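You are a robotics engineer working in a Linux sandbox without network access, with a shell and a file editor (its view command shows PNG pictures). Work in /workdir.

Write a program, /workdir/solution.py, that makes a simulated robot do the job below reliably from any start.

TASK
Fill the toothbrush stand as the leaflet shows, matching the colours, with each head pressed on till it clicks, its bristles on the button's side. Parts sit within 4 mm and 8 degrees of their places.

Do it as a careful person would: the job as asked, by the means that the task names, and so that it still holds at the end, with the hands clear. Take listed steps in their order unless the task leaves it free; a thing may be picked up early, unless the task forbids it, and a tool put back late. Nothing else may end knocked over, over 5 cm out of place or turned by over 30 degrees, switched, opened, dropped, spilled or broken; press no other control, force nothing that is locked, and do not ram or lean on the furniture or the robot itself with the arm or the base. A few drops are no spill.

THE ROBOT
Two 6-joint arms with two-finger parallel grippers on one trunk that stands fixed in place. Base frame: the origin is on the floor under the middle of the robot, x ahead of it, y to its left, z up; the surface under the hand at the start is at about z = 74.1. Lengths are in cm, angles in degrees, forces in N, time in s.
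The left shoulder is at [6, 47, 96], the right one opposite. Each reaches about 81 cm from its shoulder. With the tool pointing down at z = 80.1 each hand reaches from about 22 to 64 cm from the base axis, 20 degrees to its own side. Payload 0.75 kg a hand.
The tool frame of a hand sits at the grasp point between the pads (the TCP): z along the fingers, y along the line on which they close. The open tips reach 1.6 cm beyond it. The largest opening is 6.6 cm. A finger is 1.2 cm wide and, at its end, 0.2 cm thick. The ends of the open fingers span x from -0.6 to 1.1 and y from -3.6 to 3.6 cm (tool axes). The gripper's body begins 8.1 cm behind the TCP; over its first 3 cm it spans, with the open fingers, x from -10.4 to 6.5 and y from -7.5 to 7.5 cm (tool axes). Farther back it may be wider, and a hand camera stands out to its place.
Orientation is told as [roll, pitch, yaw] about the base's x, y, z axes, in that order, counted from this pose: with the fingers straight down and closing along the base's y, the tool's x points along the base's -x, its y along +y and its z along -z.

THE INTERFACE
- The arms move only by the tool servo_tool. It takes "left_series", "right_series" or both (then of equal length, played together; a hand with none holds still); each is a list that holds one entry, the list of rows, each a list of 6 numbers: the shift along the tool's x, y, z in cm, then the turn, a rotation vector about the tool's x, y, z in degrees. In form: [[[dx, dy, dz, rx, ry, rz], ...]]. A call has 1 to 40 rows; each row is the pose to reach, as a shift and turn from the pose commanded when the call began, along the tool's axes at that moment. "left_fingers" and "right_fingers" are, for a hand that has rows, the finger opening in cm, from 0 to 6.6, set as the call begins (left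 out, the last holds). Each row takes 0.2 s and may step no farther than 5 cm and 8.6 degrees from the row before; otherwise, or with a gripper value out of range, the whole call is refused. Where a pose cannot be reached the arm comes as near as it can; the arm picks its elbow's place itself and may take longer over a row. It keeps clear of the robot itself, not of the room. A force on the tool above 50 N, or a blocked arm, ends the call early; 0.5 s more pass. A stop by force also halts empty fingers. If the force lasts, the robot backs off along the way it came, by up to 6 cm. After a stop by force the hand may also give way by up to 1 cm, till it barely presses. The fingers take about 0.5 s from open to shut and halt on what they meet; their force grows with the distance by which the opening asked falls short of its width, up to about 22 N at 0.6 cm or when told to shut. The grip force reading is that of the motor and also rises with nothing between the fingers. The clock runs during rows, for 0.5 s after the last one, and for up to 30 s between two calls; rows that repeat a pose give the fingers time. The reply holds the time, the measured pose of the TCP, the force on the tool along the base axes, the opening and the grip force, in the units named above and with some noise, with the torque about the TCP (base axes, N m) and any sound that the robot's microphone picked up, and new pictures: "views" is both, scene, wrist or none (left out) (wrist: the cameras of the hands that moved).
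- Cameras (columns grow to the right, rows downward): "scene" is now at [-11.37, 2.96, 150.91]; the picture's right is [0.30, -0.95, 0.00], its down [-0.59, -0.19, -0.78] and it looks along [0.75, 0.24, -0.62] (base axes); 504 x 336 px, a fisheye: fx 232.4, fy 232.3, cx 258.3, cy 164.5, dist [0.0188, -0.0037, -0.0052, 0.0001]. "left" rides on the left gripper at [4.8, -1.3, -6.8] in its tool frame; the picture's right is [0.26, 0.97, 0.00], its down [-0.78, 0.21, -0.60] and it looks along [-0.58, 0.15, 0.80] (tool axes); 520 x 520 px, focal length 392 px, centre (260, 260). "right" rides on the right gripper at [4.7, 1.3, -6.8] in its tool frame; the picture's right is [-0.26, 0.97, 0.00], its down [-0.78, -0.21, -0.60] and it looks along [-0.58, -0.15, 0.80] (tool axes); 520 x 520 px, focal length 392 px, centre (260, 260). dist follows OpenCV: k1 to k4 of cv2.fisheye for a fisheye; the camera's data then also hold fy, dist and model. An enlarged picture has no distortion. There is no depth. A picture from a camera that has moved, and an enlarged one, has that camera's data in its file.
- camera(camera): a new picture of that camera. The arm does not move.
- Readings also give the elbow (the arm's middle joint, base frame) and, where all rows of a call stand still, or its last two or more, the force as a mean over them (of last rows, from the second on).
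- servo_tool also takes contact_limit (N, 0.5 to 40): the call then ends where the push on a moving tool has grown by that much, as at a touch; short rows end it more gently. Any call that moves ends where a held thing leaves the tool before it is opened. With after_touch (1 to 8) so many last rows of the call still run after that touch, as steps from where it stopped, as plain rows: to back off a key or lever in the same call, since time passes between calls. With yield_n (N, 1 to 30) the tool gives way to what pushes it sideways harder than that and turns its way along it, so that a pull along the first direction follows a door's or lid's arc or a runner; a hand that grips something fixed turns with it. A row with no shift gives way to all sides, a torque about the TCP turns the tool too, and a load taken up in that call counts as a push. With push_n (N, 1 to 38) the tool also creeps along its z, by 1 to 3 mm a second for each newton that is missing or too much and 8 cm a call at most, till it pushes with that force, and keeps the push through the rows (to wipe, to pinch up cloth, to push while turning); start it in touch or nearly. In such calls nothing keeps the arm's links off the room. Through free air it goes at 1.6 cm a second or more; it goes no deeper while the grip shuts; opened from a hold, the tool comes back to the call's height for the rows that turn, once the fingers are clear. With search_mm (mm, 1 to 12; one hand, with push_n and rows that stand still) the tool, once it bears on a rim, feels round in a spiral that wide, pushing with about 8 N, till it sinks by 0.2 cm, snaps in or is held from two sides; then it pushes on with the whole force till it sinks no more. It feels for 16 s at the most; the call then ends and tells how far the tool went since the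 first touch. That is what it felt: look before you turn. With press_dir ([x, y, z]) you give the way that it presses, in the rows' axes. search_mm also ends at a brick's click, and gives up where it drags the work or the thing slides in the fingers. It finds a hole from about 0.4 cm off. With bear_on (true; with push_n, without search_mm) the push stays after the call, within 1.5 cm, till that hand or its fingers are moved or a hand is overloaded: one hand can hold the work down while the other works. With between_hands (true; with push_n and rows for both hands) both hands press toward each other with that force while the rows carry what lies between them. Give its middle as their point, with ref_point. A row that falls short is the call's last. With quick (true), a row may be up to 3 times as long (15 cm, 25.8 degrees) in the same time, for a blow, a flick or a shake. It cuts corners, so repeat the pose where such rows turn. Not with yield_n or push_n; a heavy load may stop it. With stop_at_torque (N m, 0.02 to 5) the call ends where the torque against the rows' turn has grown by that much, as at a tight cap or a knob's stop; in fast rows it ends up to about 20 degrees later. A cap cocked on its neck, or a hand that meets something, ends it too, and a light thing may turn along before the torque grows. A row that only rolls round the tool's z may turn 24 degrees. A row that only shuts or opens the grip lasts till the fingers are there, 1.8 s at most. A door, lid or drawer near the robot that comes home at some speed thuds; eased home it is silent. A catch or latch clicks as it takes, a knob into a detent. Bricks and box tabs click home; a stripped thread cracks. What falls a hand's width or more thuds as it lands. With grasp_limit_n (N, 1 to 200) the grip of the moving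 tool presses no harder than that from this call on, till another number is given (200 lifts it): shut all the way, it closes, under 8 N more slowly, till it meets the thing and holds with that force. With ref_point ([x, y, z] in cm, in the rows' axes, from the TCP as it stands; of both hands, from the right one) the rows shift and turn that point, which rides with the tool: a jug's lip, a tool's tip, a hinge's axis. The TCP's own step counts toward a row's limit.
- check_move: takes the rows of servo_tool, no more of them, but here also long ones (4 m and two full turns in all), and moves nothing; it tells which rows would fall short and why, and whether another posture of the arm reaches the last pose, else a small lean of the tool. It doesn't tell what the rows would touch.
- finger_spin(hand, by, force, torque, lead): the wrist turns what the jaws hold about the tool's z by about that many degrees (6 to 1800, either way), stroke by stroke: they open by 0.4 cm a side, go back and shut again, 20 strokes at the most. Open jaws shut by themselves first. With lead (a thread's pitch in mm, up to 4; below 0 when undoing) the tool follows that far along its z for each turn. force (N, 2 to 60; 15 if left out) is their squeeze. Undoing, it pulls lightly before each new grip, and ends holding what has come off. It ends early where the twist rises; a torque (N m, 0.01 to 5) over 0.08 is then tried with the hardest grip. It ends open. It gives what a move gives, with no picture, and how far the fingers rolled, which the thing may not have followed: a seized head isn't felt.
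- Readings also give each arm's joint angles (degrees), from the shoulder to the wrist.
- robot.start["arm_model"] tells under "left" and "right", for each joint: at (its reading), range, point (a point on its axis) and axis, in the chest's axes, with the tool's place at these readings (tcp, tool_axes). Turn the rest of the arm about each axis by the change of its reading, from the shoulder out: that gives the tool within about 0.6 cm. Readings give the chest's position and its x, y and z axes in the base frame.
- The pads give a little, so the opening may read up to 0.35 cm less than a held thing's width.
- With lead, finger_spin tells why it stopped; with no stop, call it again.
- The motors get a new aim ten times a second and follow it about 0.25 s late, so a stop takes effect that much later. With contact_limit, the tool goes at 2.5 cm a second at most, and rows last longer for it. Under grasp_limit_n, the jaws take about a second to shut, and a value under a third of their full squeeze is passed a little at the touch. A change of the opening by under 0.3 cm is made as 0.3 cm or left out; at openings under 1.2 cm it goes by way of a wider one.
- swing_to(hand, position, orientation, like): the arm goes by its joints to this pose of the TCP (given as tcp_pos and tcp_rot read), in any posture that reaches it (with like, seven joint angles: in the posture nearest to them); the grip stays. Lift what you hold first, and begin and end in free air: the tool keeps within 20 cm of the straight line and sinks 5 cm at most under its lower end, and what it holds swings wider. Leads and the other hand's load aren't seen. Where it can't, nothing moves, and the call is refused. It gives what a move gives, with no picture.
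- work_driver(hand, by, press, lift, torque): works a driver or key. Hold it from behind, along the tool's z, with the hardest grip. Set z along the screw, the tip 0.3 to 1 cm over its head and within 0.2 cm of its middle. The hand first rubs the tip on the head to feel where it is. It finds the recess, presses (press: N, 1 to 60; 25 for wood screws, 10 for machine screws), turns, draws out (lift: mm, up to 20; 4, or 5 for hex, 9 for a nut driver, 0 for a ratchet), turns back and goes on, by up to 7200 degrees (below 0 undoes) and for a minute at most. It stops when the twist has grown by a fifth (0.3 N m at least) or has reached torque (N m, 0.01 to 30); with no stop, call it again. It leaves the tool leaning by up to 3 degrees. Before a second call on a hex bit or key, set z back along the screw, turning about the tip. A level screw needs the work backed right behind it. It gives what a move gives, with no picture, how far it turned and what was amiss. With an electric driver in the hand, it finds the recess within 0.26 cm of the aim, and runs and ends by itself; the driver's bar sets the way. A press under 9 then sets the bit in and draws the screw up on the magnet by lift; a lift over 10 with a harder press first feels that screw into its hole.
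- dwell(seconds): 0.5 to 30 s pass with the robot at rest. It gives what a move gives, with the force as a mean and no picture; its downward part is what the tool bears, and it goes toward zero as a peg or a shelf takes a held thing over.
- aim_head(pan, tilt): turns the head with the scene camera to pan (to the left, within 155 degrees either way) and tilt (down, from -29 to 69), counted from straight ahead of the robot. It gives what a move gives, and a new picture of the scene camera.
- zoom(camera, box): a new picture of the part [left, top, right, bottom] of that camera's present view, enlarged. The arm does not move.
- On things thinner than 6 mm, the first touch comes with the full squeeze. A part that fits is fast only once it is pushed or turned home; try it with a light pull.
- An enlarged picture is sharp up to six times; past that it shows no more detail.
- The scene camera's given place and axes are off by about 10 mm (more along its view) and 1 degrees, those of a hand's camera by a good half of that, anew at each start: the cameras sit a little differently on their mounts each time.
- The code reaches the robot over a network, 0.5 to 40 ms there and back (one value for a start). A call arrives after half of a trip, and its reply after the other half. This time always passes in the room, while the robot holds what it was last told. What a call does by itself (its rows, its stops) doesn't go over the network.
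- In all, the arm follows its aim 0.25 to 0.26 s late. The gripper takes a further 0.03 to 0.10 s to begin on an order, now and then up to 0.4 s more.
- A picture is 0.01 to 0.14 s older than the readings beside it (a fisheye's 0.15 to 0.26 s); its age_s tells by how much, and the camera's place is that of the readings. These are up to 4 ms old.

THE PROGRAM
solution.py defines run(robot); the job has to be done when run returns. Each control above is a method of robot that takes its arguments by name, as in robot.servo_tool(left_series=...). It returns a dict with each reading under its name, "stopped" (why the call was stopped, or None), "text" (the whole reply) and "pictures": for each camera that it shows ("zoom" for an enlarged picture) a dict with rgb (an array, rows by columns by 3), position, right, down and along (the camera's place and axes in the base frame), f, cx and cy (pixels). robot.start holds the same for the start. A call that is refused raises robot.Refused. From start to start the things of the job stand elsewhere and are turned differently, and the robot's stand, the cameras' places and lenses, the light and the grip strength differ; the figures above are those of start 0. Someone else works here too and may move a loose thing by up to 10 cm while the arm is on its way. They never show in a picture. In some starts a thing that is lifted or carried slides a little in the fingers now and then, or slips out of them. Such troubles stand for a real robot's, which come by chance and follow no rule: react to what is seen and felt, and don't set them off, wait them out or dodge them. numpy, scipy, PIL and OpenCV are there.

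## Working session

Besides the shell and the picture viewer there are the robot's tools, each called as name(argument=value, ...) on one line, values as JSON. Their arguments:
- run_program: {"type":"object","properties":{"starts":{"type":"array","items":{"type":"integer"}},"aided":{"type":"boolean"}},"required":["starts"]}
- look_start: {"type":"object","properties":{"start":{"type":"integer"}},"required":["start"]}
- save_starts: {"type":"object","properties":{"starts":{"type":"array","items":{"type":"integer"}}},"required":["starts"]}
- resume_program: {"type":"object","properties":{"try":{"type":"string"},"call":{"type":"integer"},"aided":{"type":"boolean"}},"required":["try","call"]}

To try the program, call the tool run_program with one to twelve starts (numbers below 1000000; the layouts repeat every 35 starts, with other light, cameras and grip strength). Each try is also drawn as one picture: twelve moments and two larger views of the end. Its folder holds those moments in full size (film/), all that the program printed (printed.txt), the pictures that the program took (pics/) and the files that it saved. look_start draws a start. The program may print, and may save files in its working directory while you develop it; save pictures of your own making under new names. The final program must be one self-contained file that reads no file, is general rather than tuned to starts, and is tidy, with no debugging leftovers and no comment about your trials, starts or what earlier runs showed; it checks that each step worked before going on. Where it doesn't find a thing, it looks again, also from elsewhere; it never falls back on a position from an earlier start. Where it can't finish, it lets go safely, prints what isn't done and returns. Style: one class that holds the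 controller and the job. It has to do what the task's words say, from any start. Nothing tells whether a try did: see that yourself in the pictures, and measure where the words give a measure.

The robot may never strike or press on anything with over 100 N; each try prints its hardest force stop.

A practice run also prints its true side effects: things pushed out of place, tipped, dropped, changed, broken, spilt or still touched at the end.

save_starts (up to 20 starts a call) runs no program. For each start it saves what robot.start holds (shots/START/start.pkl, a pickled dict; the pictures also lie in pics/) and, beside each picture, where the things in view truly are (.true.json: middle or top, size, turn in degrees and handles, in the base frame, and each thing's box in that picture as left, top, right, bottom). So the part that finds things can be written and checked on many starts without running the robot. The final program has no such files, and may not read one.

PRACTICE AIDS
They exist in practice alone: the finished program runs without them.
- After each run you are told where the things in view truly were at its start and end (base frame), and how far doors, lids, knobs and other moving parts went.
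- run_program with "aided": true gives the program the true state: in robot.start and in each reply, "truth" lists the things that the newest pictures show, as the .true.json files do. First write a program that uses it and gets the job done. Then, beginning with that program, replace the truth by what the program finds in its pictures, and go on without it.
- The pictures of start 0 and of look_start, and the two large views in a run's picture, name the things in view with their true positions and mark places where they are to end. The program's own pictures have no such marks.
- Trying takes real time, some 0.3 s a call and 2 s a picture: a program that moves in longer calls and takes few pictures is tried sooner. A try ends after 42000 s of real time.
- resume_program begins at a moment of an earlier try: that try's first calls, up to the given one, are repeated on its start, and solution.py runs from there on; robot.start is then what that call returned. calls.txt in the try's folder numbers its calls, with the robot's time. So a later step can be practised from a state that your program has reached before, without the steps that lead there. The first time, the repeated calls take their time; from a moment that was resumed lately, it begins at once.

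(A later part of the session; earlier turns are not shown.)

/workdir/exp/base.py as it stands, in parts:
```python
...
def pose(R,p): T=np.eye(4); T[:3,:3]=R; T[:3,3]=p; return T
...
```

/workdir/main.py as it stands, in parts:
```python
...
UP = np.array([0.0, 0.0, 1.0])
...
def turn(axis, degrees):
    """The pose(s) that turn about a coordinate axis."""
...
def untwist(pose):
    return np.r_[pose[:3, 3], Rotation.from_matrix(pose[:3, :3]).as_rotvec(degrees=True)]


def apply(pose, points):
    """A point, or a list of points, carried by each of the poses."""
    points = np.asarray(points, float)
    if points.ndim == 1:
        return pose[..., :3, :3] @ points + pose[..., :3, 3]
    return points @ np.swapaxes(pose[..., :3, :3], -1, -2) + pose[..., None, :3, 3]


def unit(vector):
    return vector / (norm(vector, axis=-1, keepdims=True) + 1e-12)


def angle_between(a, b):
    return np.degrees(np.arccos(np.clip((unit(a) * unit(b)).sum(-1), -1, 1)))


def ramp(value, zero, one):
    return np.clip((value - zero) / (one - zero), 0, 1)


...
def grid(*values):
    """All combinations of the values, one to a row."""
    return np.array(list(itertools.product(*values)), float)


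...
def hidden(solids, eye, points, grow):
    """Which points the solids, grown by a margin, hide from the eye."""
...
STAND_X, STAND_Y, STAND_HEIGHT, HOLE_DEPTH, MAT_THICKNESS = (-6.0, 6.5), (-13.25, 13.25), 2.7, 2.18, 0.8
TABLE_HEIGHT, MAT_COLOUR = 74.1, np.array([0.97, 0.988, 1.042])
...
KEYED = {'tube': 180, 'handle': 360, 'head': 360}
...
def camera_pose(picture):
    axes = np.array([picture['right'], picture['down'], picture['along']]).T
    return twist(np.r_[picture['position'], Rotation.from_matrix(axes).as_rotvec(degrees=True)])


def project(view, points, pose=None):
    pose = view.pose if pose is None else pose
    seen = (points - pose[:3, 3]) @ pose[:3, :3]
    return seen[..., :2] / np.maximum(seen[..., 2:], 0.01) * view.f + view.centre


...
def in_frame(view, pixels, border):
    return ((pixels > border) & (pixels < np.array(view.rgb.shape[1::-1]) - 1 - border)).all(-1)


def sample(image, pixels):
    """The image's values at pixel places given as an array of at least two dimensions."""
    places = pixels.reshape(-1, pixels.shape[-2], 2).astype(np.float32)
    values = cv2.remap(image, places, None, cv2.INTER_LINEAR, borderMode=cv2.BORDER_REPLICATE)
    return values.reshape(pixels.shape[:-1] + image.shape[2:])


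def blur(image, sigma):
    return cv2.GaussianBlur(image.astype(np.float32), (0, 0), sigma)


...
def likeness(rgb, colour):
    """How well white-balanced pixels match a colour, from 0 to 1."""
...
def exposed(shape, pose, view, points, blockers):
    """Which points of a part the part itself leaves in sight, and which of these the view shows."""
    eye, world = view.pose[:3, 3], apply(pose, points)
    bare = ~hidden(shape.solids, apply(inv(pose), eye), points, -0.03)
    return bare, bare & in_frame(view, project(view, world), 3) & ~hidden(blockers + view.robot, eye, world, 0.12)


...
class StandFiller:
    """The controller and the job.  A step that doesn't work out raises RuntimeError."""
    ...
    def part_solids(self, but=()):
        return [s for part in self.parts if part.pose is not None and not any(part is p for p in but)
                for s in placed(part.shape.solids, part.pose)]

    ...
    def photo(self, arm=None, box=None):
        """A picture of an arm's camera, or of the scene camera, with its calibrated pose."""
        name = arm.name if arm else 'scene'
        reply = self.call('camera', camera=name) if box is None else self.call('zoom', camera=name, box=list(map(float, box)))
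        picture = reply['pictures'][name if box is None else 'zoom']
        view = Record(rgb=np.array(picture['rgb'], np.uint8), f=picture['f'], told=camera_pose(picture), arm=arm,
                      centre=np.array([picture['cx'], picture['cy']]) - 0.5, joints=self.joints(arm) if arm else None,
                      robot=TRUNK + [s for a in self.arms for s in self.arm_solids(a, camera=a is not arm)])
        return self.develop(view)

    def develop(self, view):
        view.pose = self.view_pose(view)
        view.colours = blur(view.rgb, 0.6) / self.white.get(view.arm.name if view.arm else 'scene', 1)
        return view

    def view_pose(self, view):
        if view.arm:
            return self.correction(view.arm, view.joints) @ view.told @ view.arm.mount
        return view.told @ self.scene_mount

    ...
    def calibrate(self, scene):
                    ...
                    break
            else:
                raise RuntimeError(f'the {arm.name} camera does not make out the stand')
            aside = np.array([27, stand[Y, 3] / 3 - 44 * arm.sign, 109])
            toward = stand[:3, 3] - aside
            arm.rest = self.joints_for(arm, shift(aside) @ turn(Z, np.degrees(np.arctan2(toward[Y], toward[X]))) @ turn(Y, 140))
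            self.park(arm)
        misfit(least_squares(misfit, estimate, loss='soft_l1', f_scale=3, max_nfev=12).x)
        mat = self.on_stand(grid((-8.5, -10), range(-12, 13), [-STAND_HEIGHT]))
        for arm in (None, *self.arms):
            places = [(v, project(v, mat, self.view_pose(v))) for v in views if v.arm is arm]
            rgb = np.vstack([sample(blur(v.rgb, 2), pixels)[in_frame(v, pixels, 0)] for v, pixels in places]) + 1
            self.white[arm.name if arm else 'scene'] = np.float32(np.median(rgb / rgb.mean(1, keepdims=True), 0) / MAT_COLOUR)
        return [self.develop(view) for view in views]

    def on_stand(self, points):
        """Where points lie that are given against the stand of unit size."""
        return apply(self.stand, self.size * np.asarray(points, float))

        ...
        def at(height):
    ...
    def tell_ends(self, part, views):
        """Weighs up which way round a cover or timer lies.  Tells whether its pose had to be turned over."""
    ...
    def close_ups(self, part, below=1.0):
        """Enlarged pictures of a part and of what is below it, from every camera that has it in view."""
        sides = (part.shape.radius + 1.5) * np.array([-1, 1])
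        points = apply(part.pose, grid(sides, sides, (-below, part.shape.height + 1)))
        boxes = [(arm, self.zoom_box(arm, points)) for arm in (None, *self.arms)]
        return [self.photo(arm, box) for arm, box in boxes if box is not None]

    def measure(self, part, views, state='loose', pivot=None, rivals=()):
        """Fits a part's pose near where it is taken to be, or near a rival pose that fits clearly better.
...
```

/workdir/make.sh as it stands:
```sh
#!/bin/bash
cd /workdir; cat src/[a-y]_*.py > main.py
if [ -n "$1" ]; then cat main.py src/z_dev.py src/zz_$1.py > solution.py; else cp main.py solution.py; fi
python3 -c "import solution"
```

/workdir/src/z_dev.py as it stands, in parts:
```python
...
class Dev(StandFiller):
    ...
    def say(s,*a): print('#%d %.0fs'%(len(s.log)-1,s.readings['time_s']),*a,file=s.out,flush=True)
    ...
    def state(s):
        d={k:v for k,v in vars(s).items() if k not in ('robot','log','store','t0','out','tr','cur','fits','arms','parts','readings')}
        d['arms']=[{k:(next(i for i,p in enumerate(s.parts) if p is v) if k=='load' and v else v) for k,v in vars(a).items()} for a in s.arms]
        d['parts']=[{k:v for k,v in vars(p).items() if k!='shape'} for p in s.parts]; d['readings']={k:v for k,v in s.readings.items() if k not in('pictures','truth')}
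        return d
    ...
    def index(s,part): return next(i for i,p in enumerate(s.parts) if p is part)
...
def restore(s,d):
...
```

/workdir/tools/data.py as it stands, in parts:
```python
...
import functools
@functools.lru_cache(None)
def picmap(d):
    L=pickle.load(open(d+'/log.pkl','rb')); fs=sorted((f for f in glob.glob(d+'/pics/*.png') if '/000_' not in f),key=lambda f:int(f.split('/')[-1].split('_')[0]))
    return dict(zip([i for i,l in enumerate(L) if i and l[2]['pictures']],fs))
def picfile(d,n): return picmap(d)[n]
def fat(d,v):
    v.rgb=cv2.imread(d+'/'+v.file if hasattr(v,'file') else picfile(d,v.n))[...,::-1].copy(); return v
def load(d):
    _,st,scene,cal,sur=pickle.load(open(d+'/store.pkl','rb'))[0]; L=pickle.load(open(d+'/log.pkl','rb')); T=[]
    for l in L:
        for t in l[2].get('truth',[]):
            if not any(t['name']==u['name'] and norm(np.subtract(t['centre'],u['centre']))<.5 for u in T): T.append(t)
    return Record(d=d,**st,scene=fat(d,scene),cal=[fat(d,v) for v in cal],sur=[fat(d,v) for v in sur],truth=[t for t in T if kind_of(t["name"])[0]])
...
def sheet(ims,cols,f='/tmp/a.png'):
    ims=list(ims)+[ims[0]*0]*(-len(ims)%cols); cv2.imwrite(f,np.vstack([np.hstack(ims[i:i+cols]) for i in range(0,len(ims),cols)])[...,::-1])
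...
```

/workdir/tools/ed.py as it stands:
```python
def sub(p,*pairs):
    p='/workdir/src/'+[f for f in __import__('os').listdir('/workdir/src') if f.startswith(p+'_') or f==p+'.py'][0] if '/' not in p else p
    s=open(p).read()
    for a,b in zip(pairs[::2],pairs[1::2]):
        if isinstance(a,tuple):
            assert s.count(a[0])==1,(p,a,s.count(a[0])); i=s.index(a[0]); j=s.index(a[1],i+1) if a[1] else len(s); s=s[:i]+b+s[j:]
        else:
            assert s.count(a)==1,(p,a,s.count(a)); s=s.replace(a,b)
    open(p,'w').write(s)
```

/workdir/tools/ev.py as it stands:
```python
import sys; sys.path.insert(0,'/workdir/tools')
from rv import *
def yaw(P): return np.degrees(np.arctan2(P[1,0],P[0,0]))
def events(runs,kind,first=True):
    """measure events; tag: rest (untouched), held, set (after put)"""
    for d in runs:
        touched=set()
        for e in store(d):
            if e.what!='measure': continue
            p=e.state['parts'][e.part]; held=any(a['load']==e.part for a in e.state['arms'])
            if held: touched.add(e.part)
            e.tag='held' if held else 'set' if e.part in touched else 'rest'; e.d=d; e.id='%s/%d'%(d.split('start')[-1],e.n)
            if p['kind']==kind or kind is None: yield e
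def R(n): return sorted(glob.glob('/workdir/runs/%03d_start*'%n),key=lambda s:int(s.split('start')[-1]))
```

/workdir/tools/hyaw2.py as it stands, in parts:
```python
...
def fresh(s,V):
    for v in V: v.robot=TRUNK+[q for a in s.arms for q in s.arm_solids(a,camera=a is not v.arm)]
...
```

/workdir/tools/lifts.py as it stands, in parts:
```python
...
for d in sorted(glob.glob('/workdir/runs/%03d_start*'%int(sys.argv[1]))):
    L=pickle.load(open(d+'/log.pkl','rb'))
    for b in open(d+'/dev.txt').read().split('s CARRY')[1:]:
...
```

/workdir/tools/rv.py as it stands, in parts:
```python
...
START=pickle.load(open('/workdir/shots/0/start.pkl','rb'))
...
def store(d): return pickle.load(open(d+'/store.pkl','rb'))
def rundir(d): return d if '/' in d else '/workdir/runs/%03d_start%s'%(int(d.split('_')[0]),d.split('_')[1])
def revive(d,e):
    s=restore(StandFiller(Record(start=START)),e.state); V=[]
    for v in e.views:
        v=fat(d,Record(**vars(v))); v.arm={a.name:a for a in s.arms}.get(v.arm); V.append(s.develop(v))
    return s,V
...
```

View /tmp/a.png

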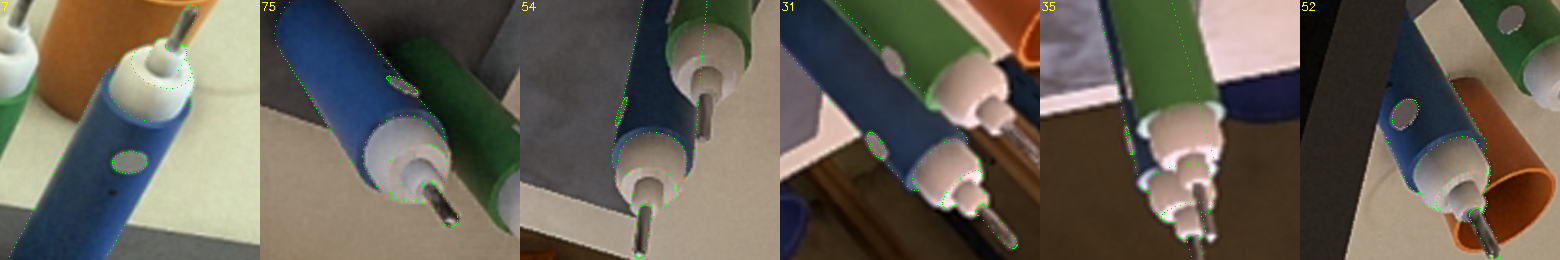

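```bash
cd /workdir; export OMP_NUM_THREADS=1 OPENBLAS_NUM_THREADS=1; cat > /tmp/e1.py <<'EOF'
import sys; sys.path.insert(0,'/workdir/tools')
from ed import sub
sub('c', ("HUES = {", "\n\ndef likeness("), """HUES = {'red': (3, 14, 0.38), 'orange': (22, 11, 0.48), 'yellow': (48, 10, 0.45), 'green': (120, 20, 0.25),
        'teal': (178, 18, 0.24), 'blue': (-141, 12, 0.36), 'purple': (-96, 17, 0.24), 'pink': (-25, 19, 0.22)}
""")
sub('f', ("        if best and part.kind in KEYED:", "        return best if best and"), "",
"""                fit = self.fit(part, part.pose, views, (0.15, 0.15, 0.15, 3, 3, 5))
""", """                self.tell_front(part, views, 0)
                fit = self.fit(part, part.pose, views, (0.15, 0.15, 0.15, 3, 3, 5))
""",
"    def foot_evidence(", '''    def tell_front(self, part, views, margin=12):
        """Tries all headings of a part that isn't round.  Tells whether another one fits better by that margin."""
        play = 0.01 if part.kind == 'handle' else 0.08
        fits = [self.fit(part, part.pose @ turn(Z, heading), views, (play, play, play, 10 * play, 10 * play, 8))
                for heading in np.arange(0, KEYED.get(part.kind, 0), 22.5)]
        best = max(fits, key=lambda fit: fit.evidence, default=None)
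        if best is None or best.evidence <= fits[0].evidence + margin:
            return False
        part.pose = best.pose
        return True

    def foot_evidence(''')
sub('h', """        if self.tell_ends(part, views):
            raise RuntimeError(f'the {part.name} lies the other way round')""", """        if self.tell_ends(part, views) or self.tell_front(part, views):
            raise RuntimeError(f'the {part.name} is turned another way')""",
"""        found = self.measure(part, self.close_ups(part))
""", """        views = self.close_ups(part)
        found = self.measure(part, views)
        if self.tell_front(part, views):
            found = self.measure(part, views)
""")
sub('z', "    def detect_missing(s", """    def tell_front(s,part,views,*a):
        P=part.pose; r=super().tell_front(part,views,*a)
        if r and not a: s.say('  FRONT',part.name,untwist(inv(P)@part.pose))
        return r
    def detect_missing(s""")
EOF
python3 /tmp/e1.py && ./make.sh full
cat > tools/front.py <<'EOF'
import sys; sys.path.insert(0,'/workdir/tools')
from ev import *
rng=np.random.default_rng(0)
for kind in sys.argv[3:]:
  O=[]; t0=time.time()
  for e in events(R(int(sys.argv[1])),kind):
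    f=getattr(e,'fit',None)
    if e.args or not f or rng.random()>float(sys.argv[2]): continue
    s,V=revive(e.d,e); p=s.parts[e.part]; p.pose=f.pose@turn(Z,rng.uniform(0,360)); s.measure(p,V); F=[]
    s.fit=lambda *a:(F.append(StandFiller.fit(s,*a)),F[-1])[1]; s.tell_front(p,V,0); K=KEYED[kind]
    dy=np.array([abs((yaw(inv(f.pose)@g.pose)+K/2)%K-K/2) for g in F]); ev=np.array([g.evidence for g in F])
    O.append((np.max(ev[dy<12],initial=-99)-ev[dy>20].max(),f.evidence-ev[dy>20].max()))
    if min(O[-1])<3: print(' ',e.id,e.tag,np.round(O[-1]),'best at %.0f'%dy[ev.argmax()],'s%.1f'%f.seen)
  print(kind,len(O),np.percentile(O,[0,10,50],axis=0).T.round().tolist(),(time.time()-t0)/len(O))
EOF
python3 tools/front.py 22 0.7 handle > /tmp/o1 & python3 tools/front.py 22 0.6 head tube; wait; cat /tmp/o1
```

```text
  37/948 set [-22.  63.] best at 178 s2.6
  37/1019 set [-4. 29.] best at 34 s1.7
head 84 [[-22.0, 31.0, 51.0], [23.0, 32.0, 51.0]] 0.8608206340244838
  42/277 set [-7. 47.] best at 80 s1.5
  54/251 set [-23.  41.] best at 33 s1.5
tube 27 [[-23.0, 24.0, 57.0], [18.0, 31.0, 53.0]] 0.7480707433488634
  8/328 rest [ 1. -2.] best at 1 s1.7
  37/308 rest [6. 2.] best at 1 s1.8
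  37/355 rest [ 7. -4.] best at 0 s1.8
  41/381 rest [ 1. -1.] best at 0 s1.6
  41/425 rest [5. 3.] best at 0 s1.5
  42/295 rest [-25. -28.] best at 145 s2.7
  42/299 rest [-24. -28.] best at 144 s2.5
  42/331 set [-22. -27.] best at 149 s1.5
  42/353 rest [12.  1.] best at 0 s1.7
  42/489 rest [4. 0.] best at 0 s1.9
  46/477 set [3. 2.] best at 0 s1.7
  47/313 rest [5. 2.] best at 0 s1.7
  47/362 rest [  0. -11.] best at 1 s1.7
handle 115 [[-25.0, 5.0, 21.0], [-28.0, 3.0, 16.0]] 1.335579776763916
```

```bash
cd /workdir; export OMP_NUM_THREADS=1 OPENBLAS_NUM_THREADS=1; sed -i "s/'handle' else 0.08/'handle' else 0.15/" src/f_find.py; ./make.sh full; grep -B9 -A12 "TROUBLE.*pink handle" runs/022_start42/dev.txt | tr -s ' ' | cut -c1-120; echo; grep -B7 -A6 "TROUBLE" runs/022_start54/dev.txt | tr -s ' ' | cut -c1-120
```

```text
#486 799s creep [-0.05 -0.15 0.04 -0.06 0.45 0.18] [-3.5, 5.2, 1.1]
#489 799s measure pink handle 3 d [-0. -0.03 0. -0.01 -0.02 0.11] e0.44 c0.56 s1.9
#490 801s creep [-0.1 0.01 0.03 0.02 0.37 0.26] [-4.6, 6.3, 0.0]
#491 803s width 2.80 200 32.7
#492 805s lift [-0.08 0.09 1.47] [0.0, -0.1, -3.5]
#493 807s lift [-0.14 0.14 2.33] [1.8, -1.5, -3.6]
#496 807s measure pink handle 3 d [-0.03 0. -0.04 -0.15 0.24 -0.93] e0.41 c0.52 s1.6
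#496 807s put None [ 33.22 -13.27 75.14] tilt 0.0 yaw -13
#500 817s measure pink handle 3 NONE [-0.02 -0. 0.01 -0.06 0.19 0.72] e0.37 c0.17 s1.6
#500 817s TROUBLE RuntimeError: the pink handle is not to be made out in the fingers
#501 824s put None [52.38 0.61 75.14] tilt 0.0 yaw 2
#505 832s measure pink handle 3 d [-0. -0.01 -0. -0.18 0.06 -0.07] e0.38 c0.42 s1.4
#506 836s hover [-0.01 0.15 0.57] [ 0.2 0.1 -0.1] [0.3, -1.4, 0.5]
#507 837s lower [-0.02 0.05 0.23] [0.3 0. 0.2] [-3.6, 3.6, -0.7]
#508 839s lower [ 0.11 -0.07 0.04] [ 0.1 -0.1 0.2] [-3.6, 4.7, 1.3]
#513 844s measure pink handle 3 d [ 0.16 -0.04 0. -0.07 -0.06 1.08] e0.50 c0.64 s2.2
#526 853s CARRY pink handle right cost 1.5 grip h10.3 tilt 33 from [52.54 0.57 75.15] tilt 0.1 yaw 3
#531 867s measure pink handle 3 d [ 0.02 -0.01 -0.05 0.08 0.08 -0.18] e0.50 c0.66 s2.0
#532 872s creep [-0.1 0.16 0.18 -0.23 0.32 0.16] [-4.0, -5.8, 0.7]
#535 872s measure pink handle 3 d [ 0. -0.02 0.01 0.04 -0.01 0.07] e0.50 c0.70 s1.4
#536 874s creep [-0.12 0.07 -0.14 -0.43 0.16 0.24] [-0.2, -0.2, 0.8]
#537 876s width 2.80 200 33.8

#317 562s measure green handle 3 d [ 0.01 0.02 -0.01 -0.06 -0.05 0.58] e0.62 c0.97 s2.7
#318 568s creep [ 0.06 0.23 -0.03 -0.13 0.2 0.29] [-3.2, -1.3, 1.9]
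#321 568s measure green handle 3 d [ 0.01 -0. 0.01 0.05 0.01 0.36] e0.66 c0.96 s1.7
#322 570s creep [-0.03 -0.11 -0.07 -0.07 0.2 0.33] [-3.0, -2.0, 0.8]
#323 572s width 2.79 200 24.6
#324 574s lift [-0.16 -0.21 1.61] [0.2, -0.5, -3.7]
#325 576s lift [-0.04 -0.14 2.76] [0.2, 0.1, -4.0]
#325 576s TROUBLE RuntimeError: the green handle is not in the fingers
#350 627s detect 7 views: green handle [ 46.98 -23.08 74.04] tilt 0.2 yaw -3
#350 627s CARRY green handle right cost 0.4 grip h7.1 tilt 25 from [ 46.98 -23.08 74.04] tilt 0.2 yaw -3
#354 638s measure green handle 3 d [ 0.02 0.02 0.02 0.14 -0.04 0.44] e0.67 c0.96 s2.3
#355 644s creep [-0.11 0.01 -0.05 0.01 -0.3 -0.23] [-2.0, 0.2, 1.2]
#358 644s measure green handle 3 d [ 0.01 0.01 0.01 -0.04 -0.05 0.27] e0.67 c0.96 s1.5
#359 646s creep [ 0.19 -0.02 0.02 0.06 -0.08 -0.23] [-2.2, -1.5, 2.2]
```

```bash
cd /workdir; export OMP_NUM_THREADS=1 OPENBLAS_NUM_THREADS=1; cat > tools/weak.py <<'EOF'
"""weak.py runs: measurements whose colour agreement was weak, as they come out now"""
import sys; sys.path.insert(0,'/workdir/tools')
from hyaw2 import *
rows={}
for e in events([d for n in sys.argv[1].split(',') for d in R(int(n))],None):
    f=getattr(e,'fit',None)
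    if f and f.edges*f.colours**.5>.33: continue
    s,V=revive(e.d,e); fresh(s,V); p=s.parts[e.part]
    if p.kind=='tube' and e.tag=='held': continue
    g=s.fit(p,f.pose if f else p.pose,V,(.1,.1,.1,1,1,2)); rows.setdefault((e.d.split('/')[-1],p.name),[]).append((g.edges*g.colours**.5*ramp(g.seen,0,.6),g.edges,g.colours,g.seen,e.n))
for k,v in rows.items(): print(*k,len(v),np.round(min(v),2))
EOF
python3 tools/weak.py 18,20,22; python3 tools/rv.py 22_42 500 496
```

```text
018_start1 floss 1 [ 0.38  0.42  0.82  2.73 81.  ]
018_start1 blue ring 1 [  0.     0.02   0.     1.89 582.  ]
018_start2 green ring 1 [  0.     0.02   0.     2.   599.  ]
018_start2 head 4 [   0.12    0.18    0.43    1.06 1083.  ]
018_start4 cover 2 [  0.46   0.5    0.83   2.2  707.  ]
018_start4 head 2 [  0.06   0.08   0.5    2.28 950.  ]
018_start5 yellow ring 1 [  0.2    0.24   0.68   1.89 661.  ]
018_start6 head 1 [  0.08   0.19   0.19   1.07 835.  ]
018_start10 cover 9 [  0.39   0.47   0.67   2.26 960.  ]
018_start12 head 5 [  0.03   0.06   0.24   2.8  800.  ]
020_start18 pink ring 3 [  0.     0.02   0.     2.   708.  ]
020_start18 cover 1 [   0.31    0.35    0.82    1.85 1008.  ]
020_start36 mug 1 [  0.41   0.43   0.92   2.21 193.  ]
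020_start44 pink ring 1 [  0.     0.02   0.     2.83 537.  ]
020_start46 cover 54 [   0.27    0.38    0.5     1.42 2585.  ]
022_start38 mug 2 [  0.38   0.39   0.95   2.01 195.  ]
022_start40 cover 2 [   0.32    0.41    0.63    2.16 1065.  ]
022_start41 floss 1 [  0.3    0.32   0.9    1.74 314.  ]
022_start41 cover 1 [   0.33    0.41    0.62    2.74 1017.  ]
022_start42 mug 4 [  0.01   0.02   0.36   2.25 174.  ]
022_start42 tube 1 [  0.33   0.43   0.59   1.06 252.  ]
022_start42 yellow handle 1 [  0.36   0.46   0.59   1.59 411.  ]
022_start42 pink handle 5 [  0.19   0.39   0.23   1.59 500.  ]
022_start42 yellow ring 2 [  0.34   0.43   0.62   2.   676.  ]
022_start42 pink ring 1 [  0.25   0.29   0.9    0.55 756.  ]
022_start46 cover 10 [   0.27    0.38    0.51    1.49 1225.  ]
022_start48 cover 7 [  0.27   0.39   0.5    2.14 744.  ]
022_start50 timer 2 [  0.48   0.52   0.83   1.04 188.  ]
022_start50 cover 13 [  0.28   0.37   0.59   1.97 976.  ]
022_start52 mug 12 [  0.42   0.46   0.84   1.78 244.  ]
```

View /tmp/a.png

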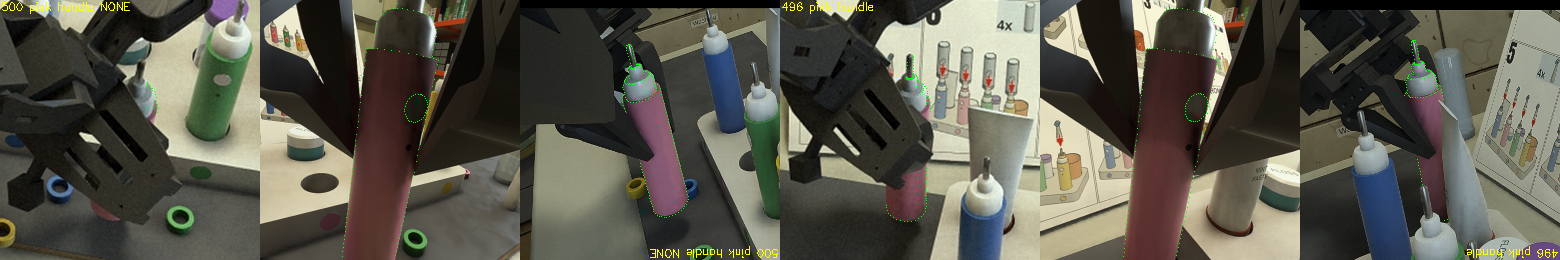

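```bash
cd /workdir; export OMP_NUM_THREADS=1 OPENBLAS_NUM_THREADS=1; cat > tools/hues2.py <<'EOF'
import sys; sys.path.insert(0,'/workdir/tools')
from ev import *
out=[]
for d in [d for n in sys.argv[1].split(',') for d in R(int(n))]:
    cnt={}
    for e in events([d],None):
        q=e.state['parts'][e.part]; key=(q['name'],e.tag); f=getattr(e,'fit',None)
        if cnt.get(key) or not f: continue
        cnt[key]=1; s,V=revive(d,e); p=s.parts[e.part]; F=p.shape.faces
        for v in V:
          cam=v.arm.name if v.arm else 'scene'
          for c in np.unique(F.colour):
            i=np.flatnonzero(((unit(apply(inv(f.pose),v.pose[:3,3])-F.at)*F.normal).sum(1)>.5)&(F.colour==c))
            i=i[exposed(p.shape,f.pose,v,F.at[i],s.screens+s.part_solids([p]))[1]] if len(i) else i
            if len(i)>=15: out.append((d[-11:],cam,c,p.kind,e.tag,np.median(sample(v.colours,project(v,apply(f.pose,F.at[i]))),0),s.white[cam]))
pickle.dump(out,open('/tmp/hues.pkl','wb'))
EOF
python3 tools/hues2.py 18,20,22; cat > /tmp/t.py <<'EOF'
import sys; sys.path.insert(0,'/workdir/tools')
from ev import *
O=pickle.load(open('/tmp/hues.pkl','rb'))
def ab(x): r,g,b=np.array(x).T; v=np.max([r,g,b],0)+8; return np.stack([(r-(g+b)/2)/v,.866*(g-b)/v],-1)
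def hs(x): a=ab(x); return np.stack([np.degrees(np.arctan2(a[...,1],a[...,0])),norm(a,axis=-1)],-1)
for cam in('scene','left','right'):
    print(cam,[o[6] for o in O if o[0].endswith('22_start42') and o[1]==cam][0],*[(c,np.median(hs([o[5] for o in O if o[0].endswith('22_start42') and o[1]==cam and o[2]==c]),0)) for c in('pink','yellow','green','white')])
for d in sorted({o[0] for o in O}): print(d[-10:].replace('start',''),(100*np.median(ab([o[5] for o in O if o[0]==d and o[2]=='white']),0)).round().astype(int),(100*np.median(ab([o[5] for o in O if o[0]==d and o[2]=='pink'] or [[0,0,0]]),0)).round().astype(int),end='; ')
EOF
python3 /tmp/t.py
```

```text
scene [1.06 1.04 0.9 ] ('pink', array([-23.81,   0.3 ], dtype=float32)) ('yellow', array([49.51,  0.61], dtype=float32)) ('green', array([123.55,   0.33], dtype=float32)) ('white', array([-143.3 ,    0.09], dtype=float32))
left [1.15 0.96 0.9 ] ('pink', array([-2.33,  0.3 ], dtype=float32)) ('yellow', array([56.05,  0.65], dtype=float32)) ('green', array([118.5 ,   0.41], dtype=float32)) ('white', array([110.25,   0.12], dtype=float32))
right [1.13 1.   0.88] ('pink', array([-47.  ,   0.24], dtype=float32)) ('yellow', array([60.73,  0.62], dtype=float32)) ('green', array([142.12,   0.45], dtype=float32)) ('white', array([-155.18,    0.23], dtype=float32))
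018_1 [-8 -2] [ 28 -20]; 018_2 [-3 -1] [ 28 -11]; 018_4 [-3 -1] [ 33 -13]; 018_5 [-5 -1] [38 -9]; 018_6 [-2 -5] [ 31 -14]; 018_9 [-6  1] [ 28 -14]; 020_7 [-4 -1] [ 32 -13]; 022_8 [-3  0] [29 -9]; 18_10 [-5 -5] [ 28 -19]; 18_11 [-4 -1] [ 35 -13]; 18_12 [-1 -2] [ 31 -14]; 18_13 [0 0] [ 32 -14]; 20_14 [-1 -4] [ 29 -18]; 20_16 [-4 -1] [ 31 -16]; 20_18 [2 4] [ 32 -10]; 20_36 [-1 -1] [ 31 -11]; 20_40 [-3 -5] [0 0]; 20_44 [-3  2] [ 27 -15]; 20_45 [ 0 -3] [ 32 -10]; 20_46 [3 0] [ 34 -16]; 22_37 [1 1] [36 -9]; 22_38 [-2 -2] [ 28 -16]; 22_40 [-2 -4] [ 35 -15]; 22_41 [ 3 -3] [ 36 -12]; 22_42 [-7 -1] [ 28 -13]; 22_46 [ 2 -5] [ 34 -16]; 22_47 [ 0 -1] [ 32 -14]; 22_48 [ 1 -4] [ 32 -24]; 22_50 [ 2 -1] [ 32 -13]; 22_52 [-6 -7] [0 0]; 22_54 [-2  2] [ 32 -13]; 
```

```bash
cd /workdir; export OMP_NUM_THREADS=1 OPENBLAS_NUM_THREADS=1; cat > /tmp/t.py <<'EOF'
import sys; sys.path.insert(0,'/workdir/tools')
from ev import *
d=rundir('22_42'); e=[e for e in store(d) if e.what=='detect'][0]; s,V=revive(d,e); ims=[]
mat=s.on_stand(grid((-8.5,-10),range(-12,13),[-STAND_HEIGHT])); top=s.on_stand(grid((0,),range(-12,13),[0]))
for v in V[12:23]+V[-3:]:
    o=[]
    for P in (mat,top):
        px=project(v,P); c=sample(blur(v.rgb,2),px)[in_frame(v,px,0)]+1
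        if len(c): o+=[np.median(c/c.mean(1,keepdims=True),0),round(float(np.median(c)))]
    print(v.n,v.arm.name,*o); ims.append(cv2.resize(v.rgb,(220,220),interpolation=cv2.INTER_AREA))
sheet(ims,7)
EOF
python3 /tmp/t.py
```

```text
40 right [1.09 0.98 0.92] 48 [1.12 1.   0.88] 142
42 right [1.1  0.99 0.91] 44 [1.12 1.   0.88] 138
44 right [1.1  0.99 0.92] 49 [1.12 1.   0.88] 141
46 right [1.1  0.98 0.92] 51 [1.12 1.   0.89] 130
48 right [1.1  0.98 0.91] 51 [1.12 1.   0.88] 144
50 right [1.1  0.99 0.91] 51 [1.12 1.   0.88] 156
52 right [1.1  0.98 0.91] 59 [1.12 1.   0.88] 153
54 right [1.08 0.98 0.93] 41 [1.11 1.   0.9 ] 126
56 right [1.1  0.98 0.92] 55 [1.12 1.   0.88] 143
58 right [1.08 0.98 0.94] 33 [1.12 1.   0.89] 128
60 right [1.1  0.99 0.91] 46 [1.12 1.   0.88] 147
73 right [1.04 0.99 0.96] 29
75 right [1.   0.98 1.02] 26 [1.12 1.   0.88] 132
77 right [1.1  0.99 0.92] 52 [1.12 1.   0.88] 85
```

View /tmp/a.png

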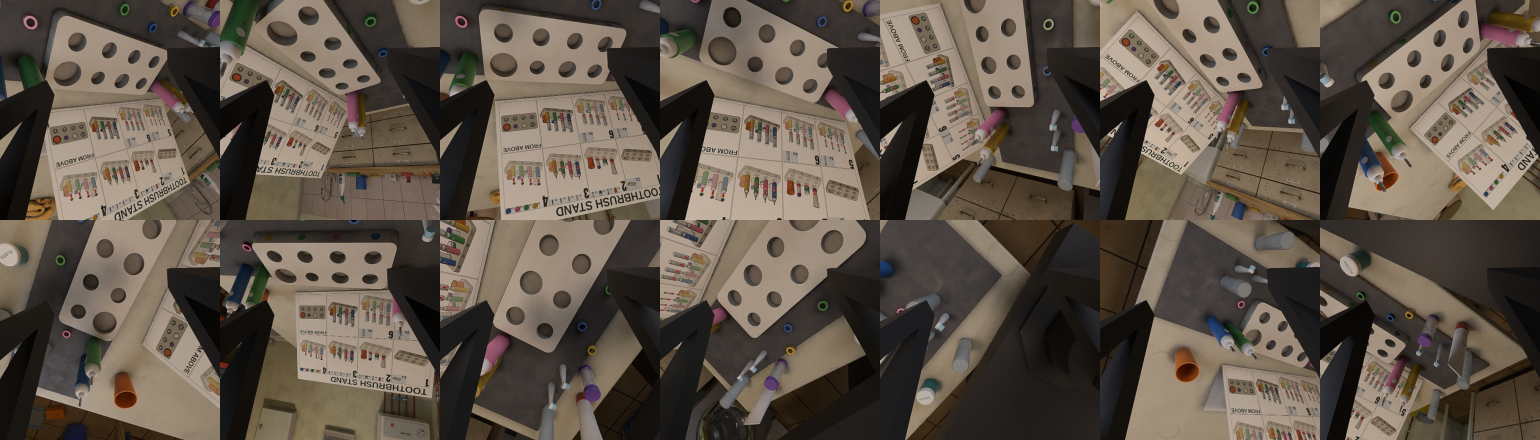

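```bash
cd /workdir; export OMP_NUM_THREADS=1 OPENBLAS_NUM_THREADS=1; cat > tools/cast.py <<'EOF'
import sys; sys.path.insert(0,'/workdir/tools')
from ev import *
ims=[]
for dd in sys.argv[1:]:
    d=rundir(dd); L=pickle.load(open(d+'/log.pkl','rb')); im=np.full((210,1400,3),255,np.uint8); done=set()
    for e in store(d):
        if not e.views or e.views[0].n in done: continue
        done.add(e.views[0].n); s,V=revive(d,e); top=s.on_stand(grid((0,-5.3,5.8),range(-11,12),[0]))
        for v in V:
            px=project(v,top); ok=in_frame(v,px,3)&~hidden(s.part_solids()+v.robot,v.pose[:3,3],top,.2); c=sample(blur(v.rgb,2),px)[ok]+1; c=c[c.max(1)<240]
            if len(c)<5: continue
            r,g,b=np.log(np.median(c/c.mean(1,keepdims=True),0)); k=(None,*s.arms).index(None) if v.arm is None else 1+(v.arm.name=='right')
            for val,col in((r-b,(255,0,0)),(g-(r+b)/2,(0,160,0))):
                cv2.circle(im,(int(k*466+L[v.n][2].get('time_s',s.readings['time_s'])/4.4),int(150-val*400)),2 if L[v.n][0]=='zoom' else 4,col,-1 if L[v.n][0]=='zoom' else 1)
    im[150]=im[:,466]=im[:,932]=128; im[-1]=0; ims.append(im)
sheet(ims,1)
EOF
python3 tools/cast.py 22_42 22_52 22_46
```

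```text
(no output)
```

View /tmp/a.png

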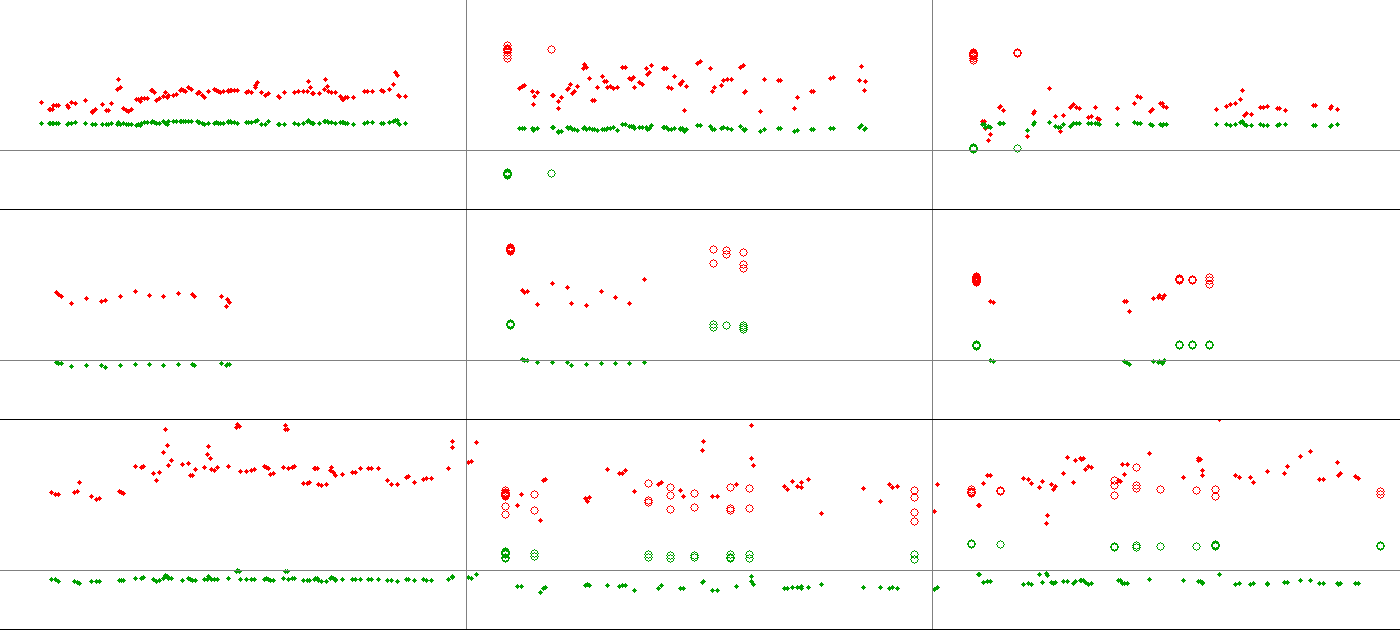

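```bash
cd /workdir; export OMP_NUM_THREADS=1 OPENBLAS_NUM_THREADS=1; cat > /tmp/e1.py <<'EOF'
import sys; sys.path.insert(0,'/workdir/tools')
from ed import sub
sub('e', """        picture = reply['pictures'][name if box is None else 'zoom']
        view = Record(rgb=np.array(picture['rgb'], np.uint8), f=picture['f'], told=camera_pose(picture), arm=arm,
""", """        source = name if box is None else 'zoom'
        picture = reply['pictures'][source]
        view = Record(rgb=np.array(picture['rgb'], np.uint8), f=picture['f'], told=camera_pose(picture), arm=arm, source=source,
""",
"self.white.get(view.arm.name if view.arm else 'scene', 1)", "self.white.get(view.source, 1)",
("        mat = self.on_stand(grid((-8.5, -10)", "    def on_stand("),
'''        self.balance_white(views)
        return [self.develop(view) for view in views]

    def balance_white(self, views):
        """Takes the colour cast of each hand's camera, and that of enlarged pictures, from the grey mat."""
        mat = self.on_stand(grid((-8.5, -10), range(-12, 13), [-STAND_HEIGHT]))
        for source in {view.source for view in views}:
            places = [(v, project(v, mat, self.view_pose(v))) for v in views if v.source == source]
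            rgb = np.vstack([sample(blur(v.rgb, 2), pixels)[in_frame(v, pixels, 0)] for v, pixels in places]) + 1
            self.white[source] = np.float32(np.median(rgb / rgb.mean(1, keepdims=True), 0) / MAT_COLOUR)

''')
sub('/workdir/tools/rv.py', "def revive(d,e):\n    s=restore(StandFiller(Record(start=START)),e.state); V=[]\n", "@functools.lru_cache(None)\ndef names(d): return [l[0] for l in pickle.load(open(d+'/log.pkl','rb'))]\ndef revive(d,e):\n    s=restore(StandFiller(Record(start=START)),e.state); V=[]; s.white.setdefault('zoom',s.white.get('scene'))\n",
 "v=fat(d,Record(**vars(v)));", "v=fat(d,Record(**vars(v))); v.source='zoom' if names(d)[v.n]=='zoom' else v.arm;")
EOF
python3 /tmp/e1.py && ./make.sh full; python3 tools/hues.py 18,20,22 >/tmp/o1 & python3 tools/weak.py 20,22 | tr -s ' '; wait; cat /tmp/o1
```

```text
020_start18 pink ring 3 [ 0. 0.02 0. 2. 708. ]
020_start18 cover 1 [ 0.34 0.35 0.92 1.86 1008. ]
020_start36 mug 1 [ 0.43 0.45 0.94 2.21 193. ]
020_start44 pink ring 1 [ 0. 0.02 0. 2.83 537. ]
020_start46 cover 54 [ 0.43 0.44 0.97 2.22 2554. ]
022_start38 mug 2 [ 0.37 0.39 0.91 2.09 189. ]
022_start40 cover 2 [ 0.47 0.49 0.93 1.97 1080. ]
022_start41 floss 1 [ 0.31 0.32 0.9 1.74 314. ]
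022_start41 cover 1 [ 0.46 0.48 0.95 2.74 1017. ]
022_start42 mug 4 [ 0.01 0.02 0.42 2.25 174. ]
022_start42 tube 1 [ 0.42 0.49 0.72 1.06 252. ]
022_start42 yellow handle 1 [ 0.62 0.63 0.95 1.59 411. ]
022_start42 pink handle 5 [ 0.41 0.56 0.54 1.59 500. ]
022_start42 yellow ring 2 [ 0.54 0.55 0.99 0.74 706. ]
022_start42 pink ring 1 [ 0.56 0.61 0.97 0.55 756. ]
022_start46 cover 10 [ 0.47 0.47 0.97 2.24 1165. ]
022_start48 cover 7 [ 0.31 0.39 0.61 2.14 744. ]
022_start50 timer 2 [ 0.51 0.53 0.93 1.04 192. ]
022_start50 cover 13 [ 0.38 0.42 0.81 1.97 976. ]
022_start52 mug 12 [ 0.43 0.43 1. 1.73 133. ]
teal (178, 18, 0.24) start hue mean 177.7 sd 5.2 [167. 190.] all [158. 192.] sat [0.3  0.43] [0.24]
purple (-96, 17, 0.24) start hue mean -98.3 sd 4.5 [-105.  -89.] all [-111.  -75.] sat [0.3 0.4] [0.26]
orange (22, 11, 0.48) start hue mean 22.2 sd 3.4 [15. 28.] all [15. 30.] sat [0.53 0.62] [0.47]
red (3, 14, 0.38) start hue mean 4.0 sd 5.0 [-9. 13.] all [-9. 15.] sat [0.45 0.59] [0.28]
blue (-141, 12, 0.36) start hue mean -141.7 sd 1.7 [-145. -138.] all [-147. -137.] sat [0.44 0.51] [0.36]
green (120, 20, 0.25) start hue mean 119.7 sd 4.4 [109. 128.] all [101. 140.] sat [0.35 0.4 ] [0.32]
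yellow (48, 10, 0.45) start hue mean 48.0 sd 2.4 [43. 52.] all [41. 57.] sat [0.58 0.67] [0.52]
pink (-25, 19, 0.22) start hue mean -24.5 sd 5.5 [-40. -15.] all [-50.  -6.] sat [0.3  0.34] [0.28]
```

```bash
cd /workdir; export OMP_NUM_THREADS=1 OPENBLAS_NUM_THREADS=1; python3 tools/hues2.py 18,20,22; cat > /tmp/t.py <<'EOF'
import sys; sys.path.insert(0,'/workdir/tools')
from ev import *
O=pickle.load(open('/tmp/hues.pkl','rb'))
def ch(x): r,g,b=np.log(np.array(x)+1).T; return 100*np.stack([r-b,g-(r+b)/2],-1)
T=[];W=[];C=[];B=[]
for d in R(18)+R(20)+R(22):
    w=[o[5] for o in O if o[0]==d[-11:] and o[2]=='white' and o[4]!='held' and o[5].max()<235]; c=[o[5] for o in O if o[0]==d[-11:] and o[2]=='clear' and o[4]!='held' and o[5].max()<235]
    if not c: continue
    e=[e for e in store(d) if e.what=='detect'][0]; s,V=revive(d,e); top=s.on_stand(grid((0,-5.3,5.8),range(-11,12),[0])); A=[]
    for v in V[1:23]:
        px=project(v,top); x=sample(blur(v.colours,2),px)[in_frame(v,px,3)&(sample(v.rgb,px).max(1)<240)]; A+=list(x)
    T.append(np.median(ch(A),0)); W.append(np.median(ch(w),0)); C.append(np.median(ch(c),0)); B.append(len(A))
T,W,C=map(np.array,(T,W,C)); print(min(B),'top',T.mean(0),T.std(0),'white',W.mean(0),'clear',C.mean(0))
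for k in (0,.3,.5,.7,1): print(k,(W-k*T).std(0),(C-k*T).std(0))
EOF
python3 /tmp/t.py
```

```text
735 top [1.53 0.49] [1.5  0.61] white [-1.52  0.12] clear [-13.79   0.8 ]
0 [4.25 0.77] [3.99 1.29]
0.3 [4.24 0.8 ] [3.76 1.29]
0.5 [4.27 0.84] [3.63 1.3 ]
0.7 [4.31 0.89] [3.52 1.33]
1 [4.41 1.  ] [3.4  1.39]
```

```bash
cd /workdir; export OMP_NUM_THREADS=1 OPENBLAS_NUM_THREADS=1; cat > tools/det.py <<'EOF'
"""det.py runs: replays the first detection; compares with each part's first close look"""
import sys; sys.path.insert(0,'/workdir/tools')
from ev import *
for d in [d for n in sys.argv[1].split(',') for d in (R(int(n)) if '_' not in n else [rundir(n)])]:
    e=[e for e in store(d) if e.what=='detect'][0]; s,V=revive(d,e); t0=time.time(); s.detect_missing(V); t=time.time()-t0
    ref=[e for e in store(d) if e.what=='carry'][0].state['parts']; o=[]; q=[]
    for p in s.parts:
        if p.pose is None: o.append(p.name+' MISSING'); continue
        c=[r['pose'] for r in ref if r['name']==p.name and r['pose'] is not None]; mid=UP*p.shape.height/2
        off=inv(min(c,key=lambda P:norm(apply(P,mid)-apply(p.pose,mid))))@p.pose; K=KEYED.get(p.kind,1e-9); dy=(yaw(off)+K/2)%K-K/2; tl=angle_between(off[:3,2],UP)
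        if norm(apply(off,mid)-mid)>.35 or abs(dy)>7 or tl>12: o.append('%s off %.1f tilt %.0f yaw %.0f'%(p.name,norm(apply(off,mid)-mid),tl,dy))
        f=s.fit(p,p.pose,V,(.1,.1,.1,2,2,2)); q.append((round(float(f.edges*f.colours**.5),2),p.name))
    print(d[-11:],'%.0fs'%t,sorted(q)[:2],o,flush=True)
EOF
python3 tools/det.py 22,18_1,18_2,18_4,18_5 > /tmp/o1 2>&1 & python3 tools/det.py 20,18_6,18_9,18_10,18_11,18_12,18_13 >/tmp/o2 2>&1; wait; cat /tmp/o1 /tmp/o2
```

```text
Still running in the background as job /tmp/bash_jobs.1000/c6dbae626249 (pid 7807).
```

```bash
cat /tmp/o1 /tmp/o2
```

```text
/022_start8 37s [(0.44, 'cover'), (0.47, 'cover')] []
022_start37 47s [(0.37, 'mug'), (0.4, 'cover')] []
022_start38 41s [(0.45, 'head'), (0.45, 'head')] []
022_start40 35s [(0.41, 'cover'), (0.45, 'cover')] []
022_start41 35s [(0.36, 'green ring'), (0.42, 'cover')] []
022_start42 34s [(0.31, 'pink ring'), (0.4, 'floss')] ['blue handle off 0.0 tilt 0 yaw -143']
022_start46 38s [(0.37, 'head'), (0.37, 'yellow ring')] []
022_start47 35s [(0.48, 'floss'), (0.49, 'head')] []
022_start48 38s [(0.4, 'cover'), (0.41, 'floss')] []
022_start50 39s [(0.39, 'cover'), (0.4, 'cover')] []
022_start52 43s [(0.36, 'cover'), (0.39, 'floss')] []
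022_start54 44s [(0.42, 'cover'), (0.44, 'cover')] []
/018_start1 43s [(0.3, 'floss'), (0.44, 'head')] []
/018_start2 45s [(0.38, 'head'), (0.44, 'head')] []
/018_start4 48s [(0.41, 'floss'), (0.42, 'head')] []
/018_start5 45s [(0.41, 'floss'), (0.42, 'cover')] ['yellow ring off 0.0 tilt 58 yaw -0']
/020_start7 38s [(0.42, 'cover'), (0.44, 'cover')] []
020_start14 40s [(0.47, 'blue ring'), (0.47, 'pink handle')] []
020_start16 39s [(0.38, 'cover'), (0.39, 'cover')] []
020_start18 39s [(0.38, 'cover'), (0.44, 'cover')] []
020_start36 34s [(0.43, 'cover'), (0.44, 'floss')] []
020_start40 34s [(0.41, 'cover'), (0.44, 'cover')] []
020_start44 38s [(0.35, 'cover'), (0.39, 'cover')] []
020_start45 36s [(0.46, 'blue ring'), (0.46, 'floss')] []
020_start46 38s [(0.28, 'yellow ring'), (0.37, 'cover')] []
/018_start6 43s [(0.36, 'pink handle'), (0.39, 'cover')] []
/018_start9 40s [(0.41, 'cover'), (0.44, 'head')] []
018_start10 45s [(0.45, 'cover'), (0.45, 'cover')] []
018_start11 42s [(0.36, 'cover'), (0.36, 'pink ring')] []
018_start12 44s [(0.39, 'cover'), (0.44, 'floss')] []
018_start13 44s [(0.45, 'cover'), (0.45, 'cover')] []
```

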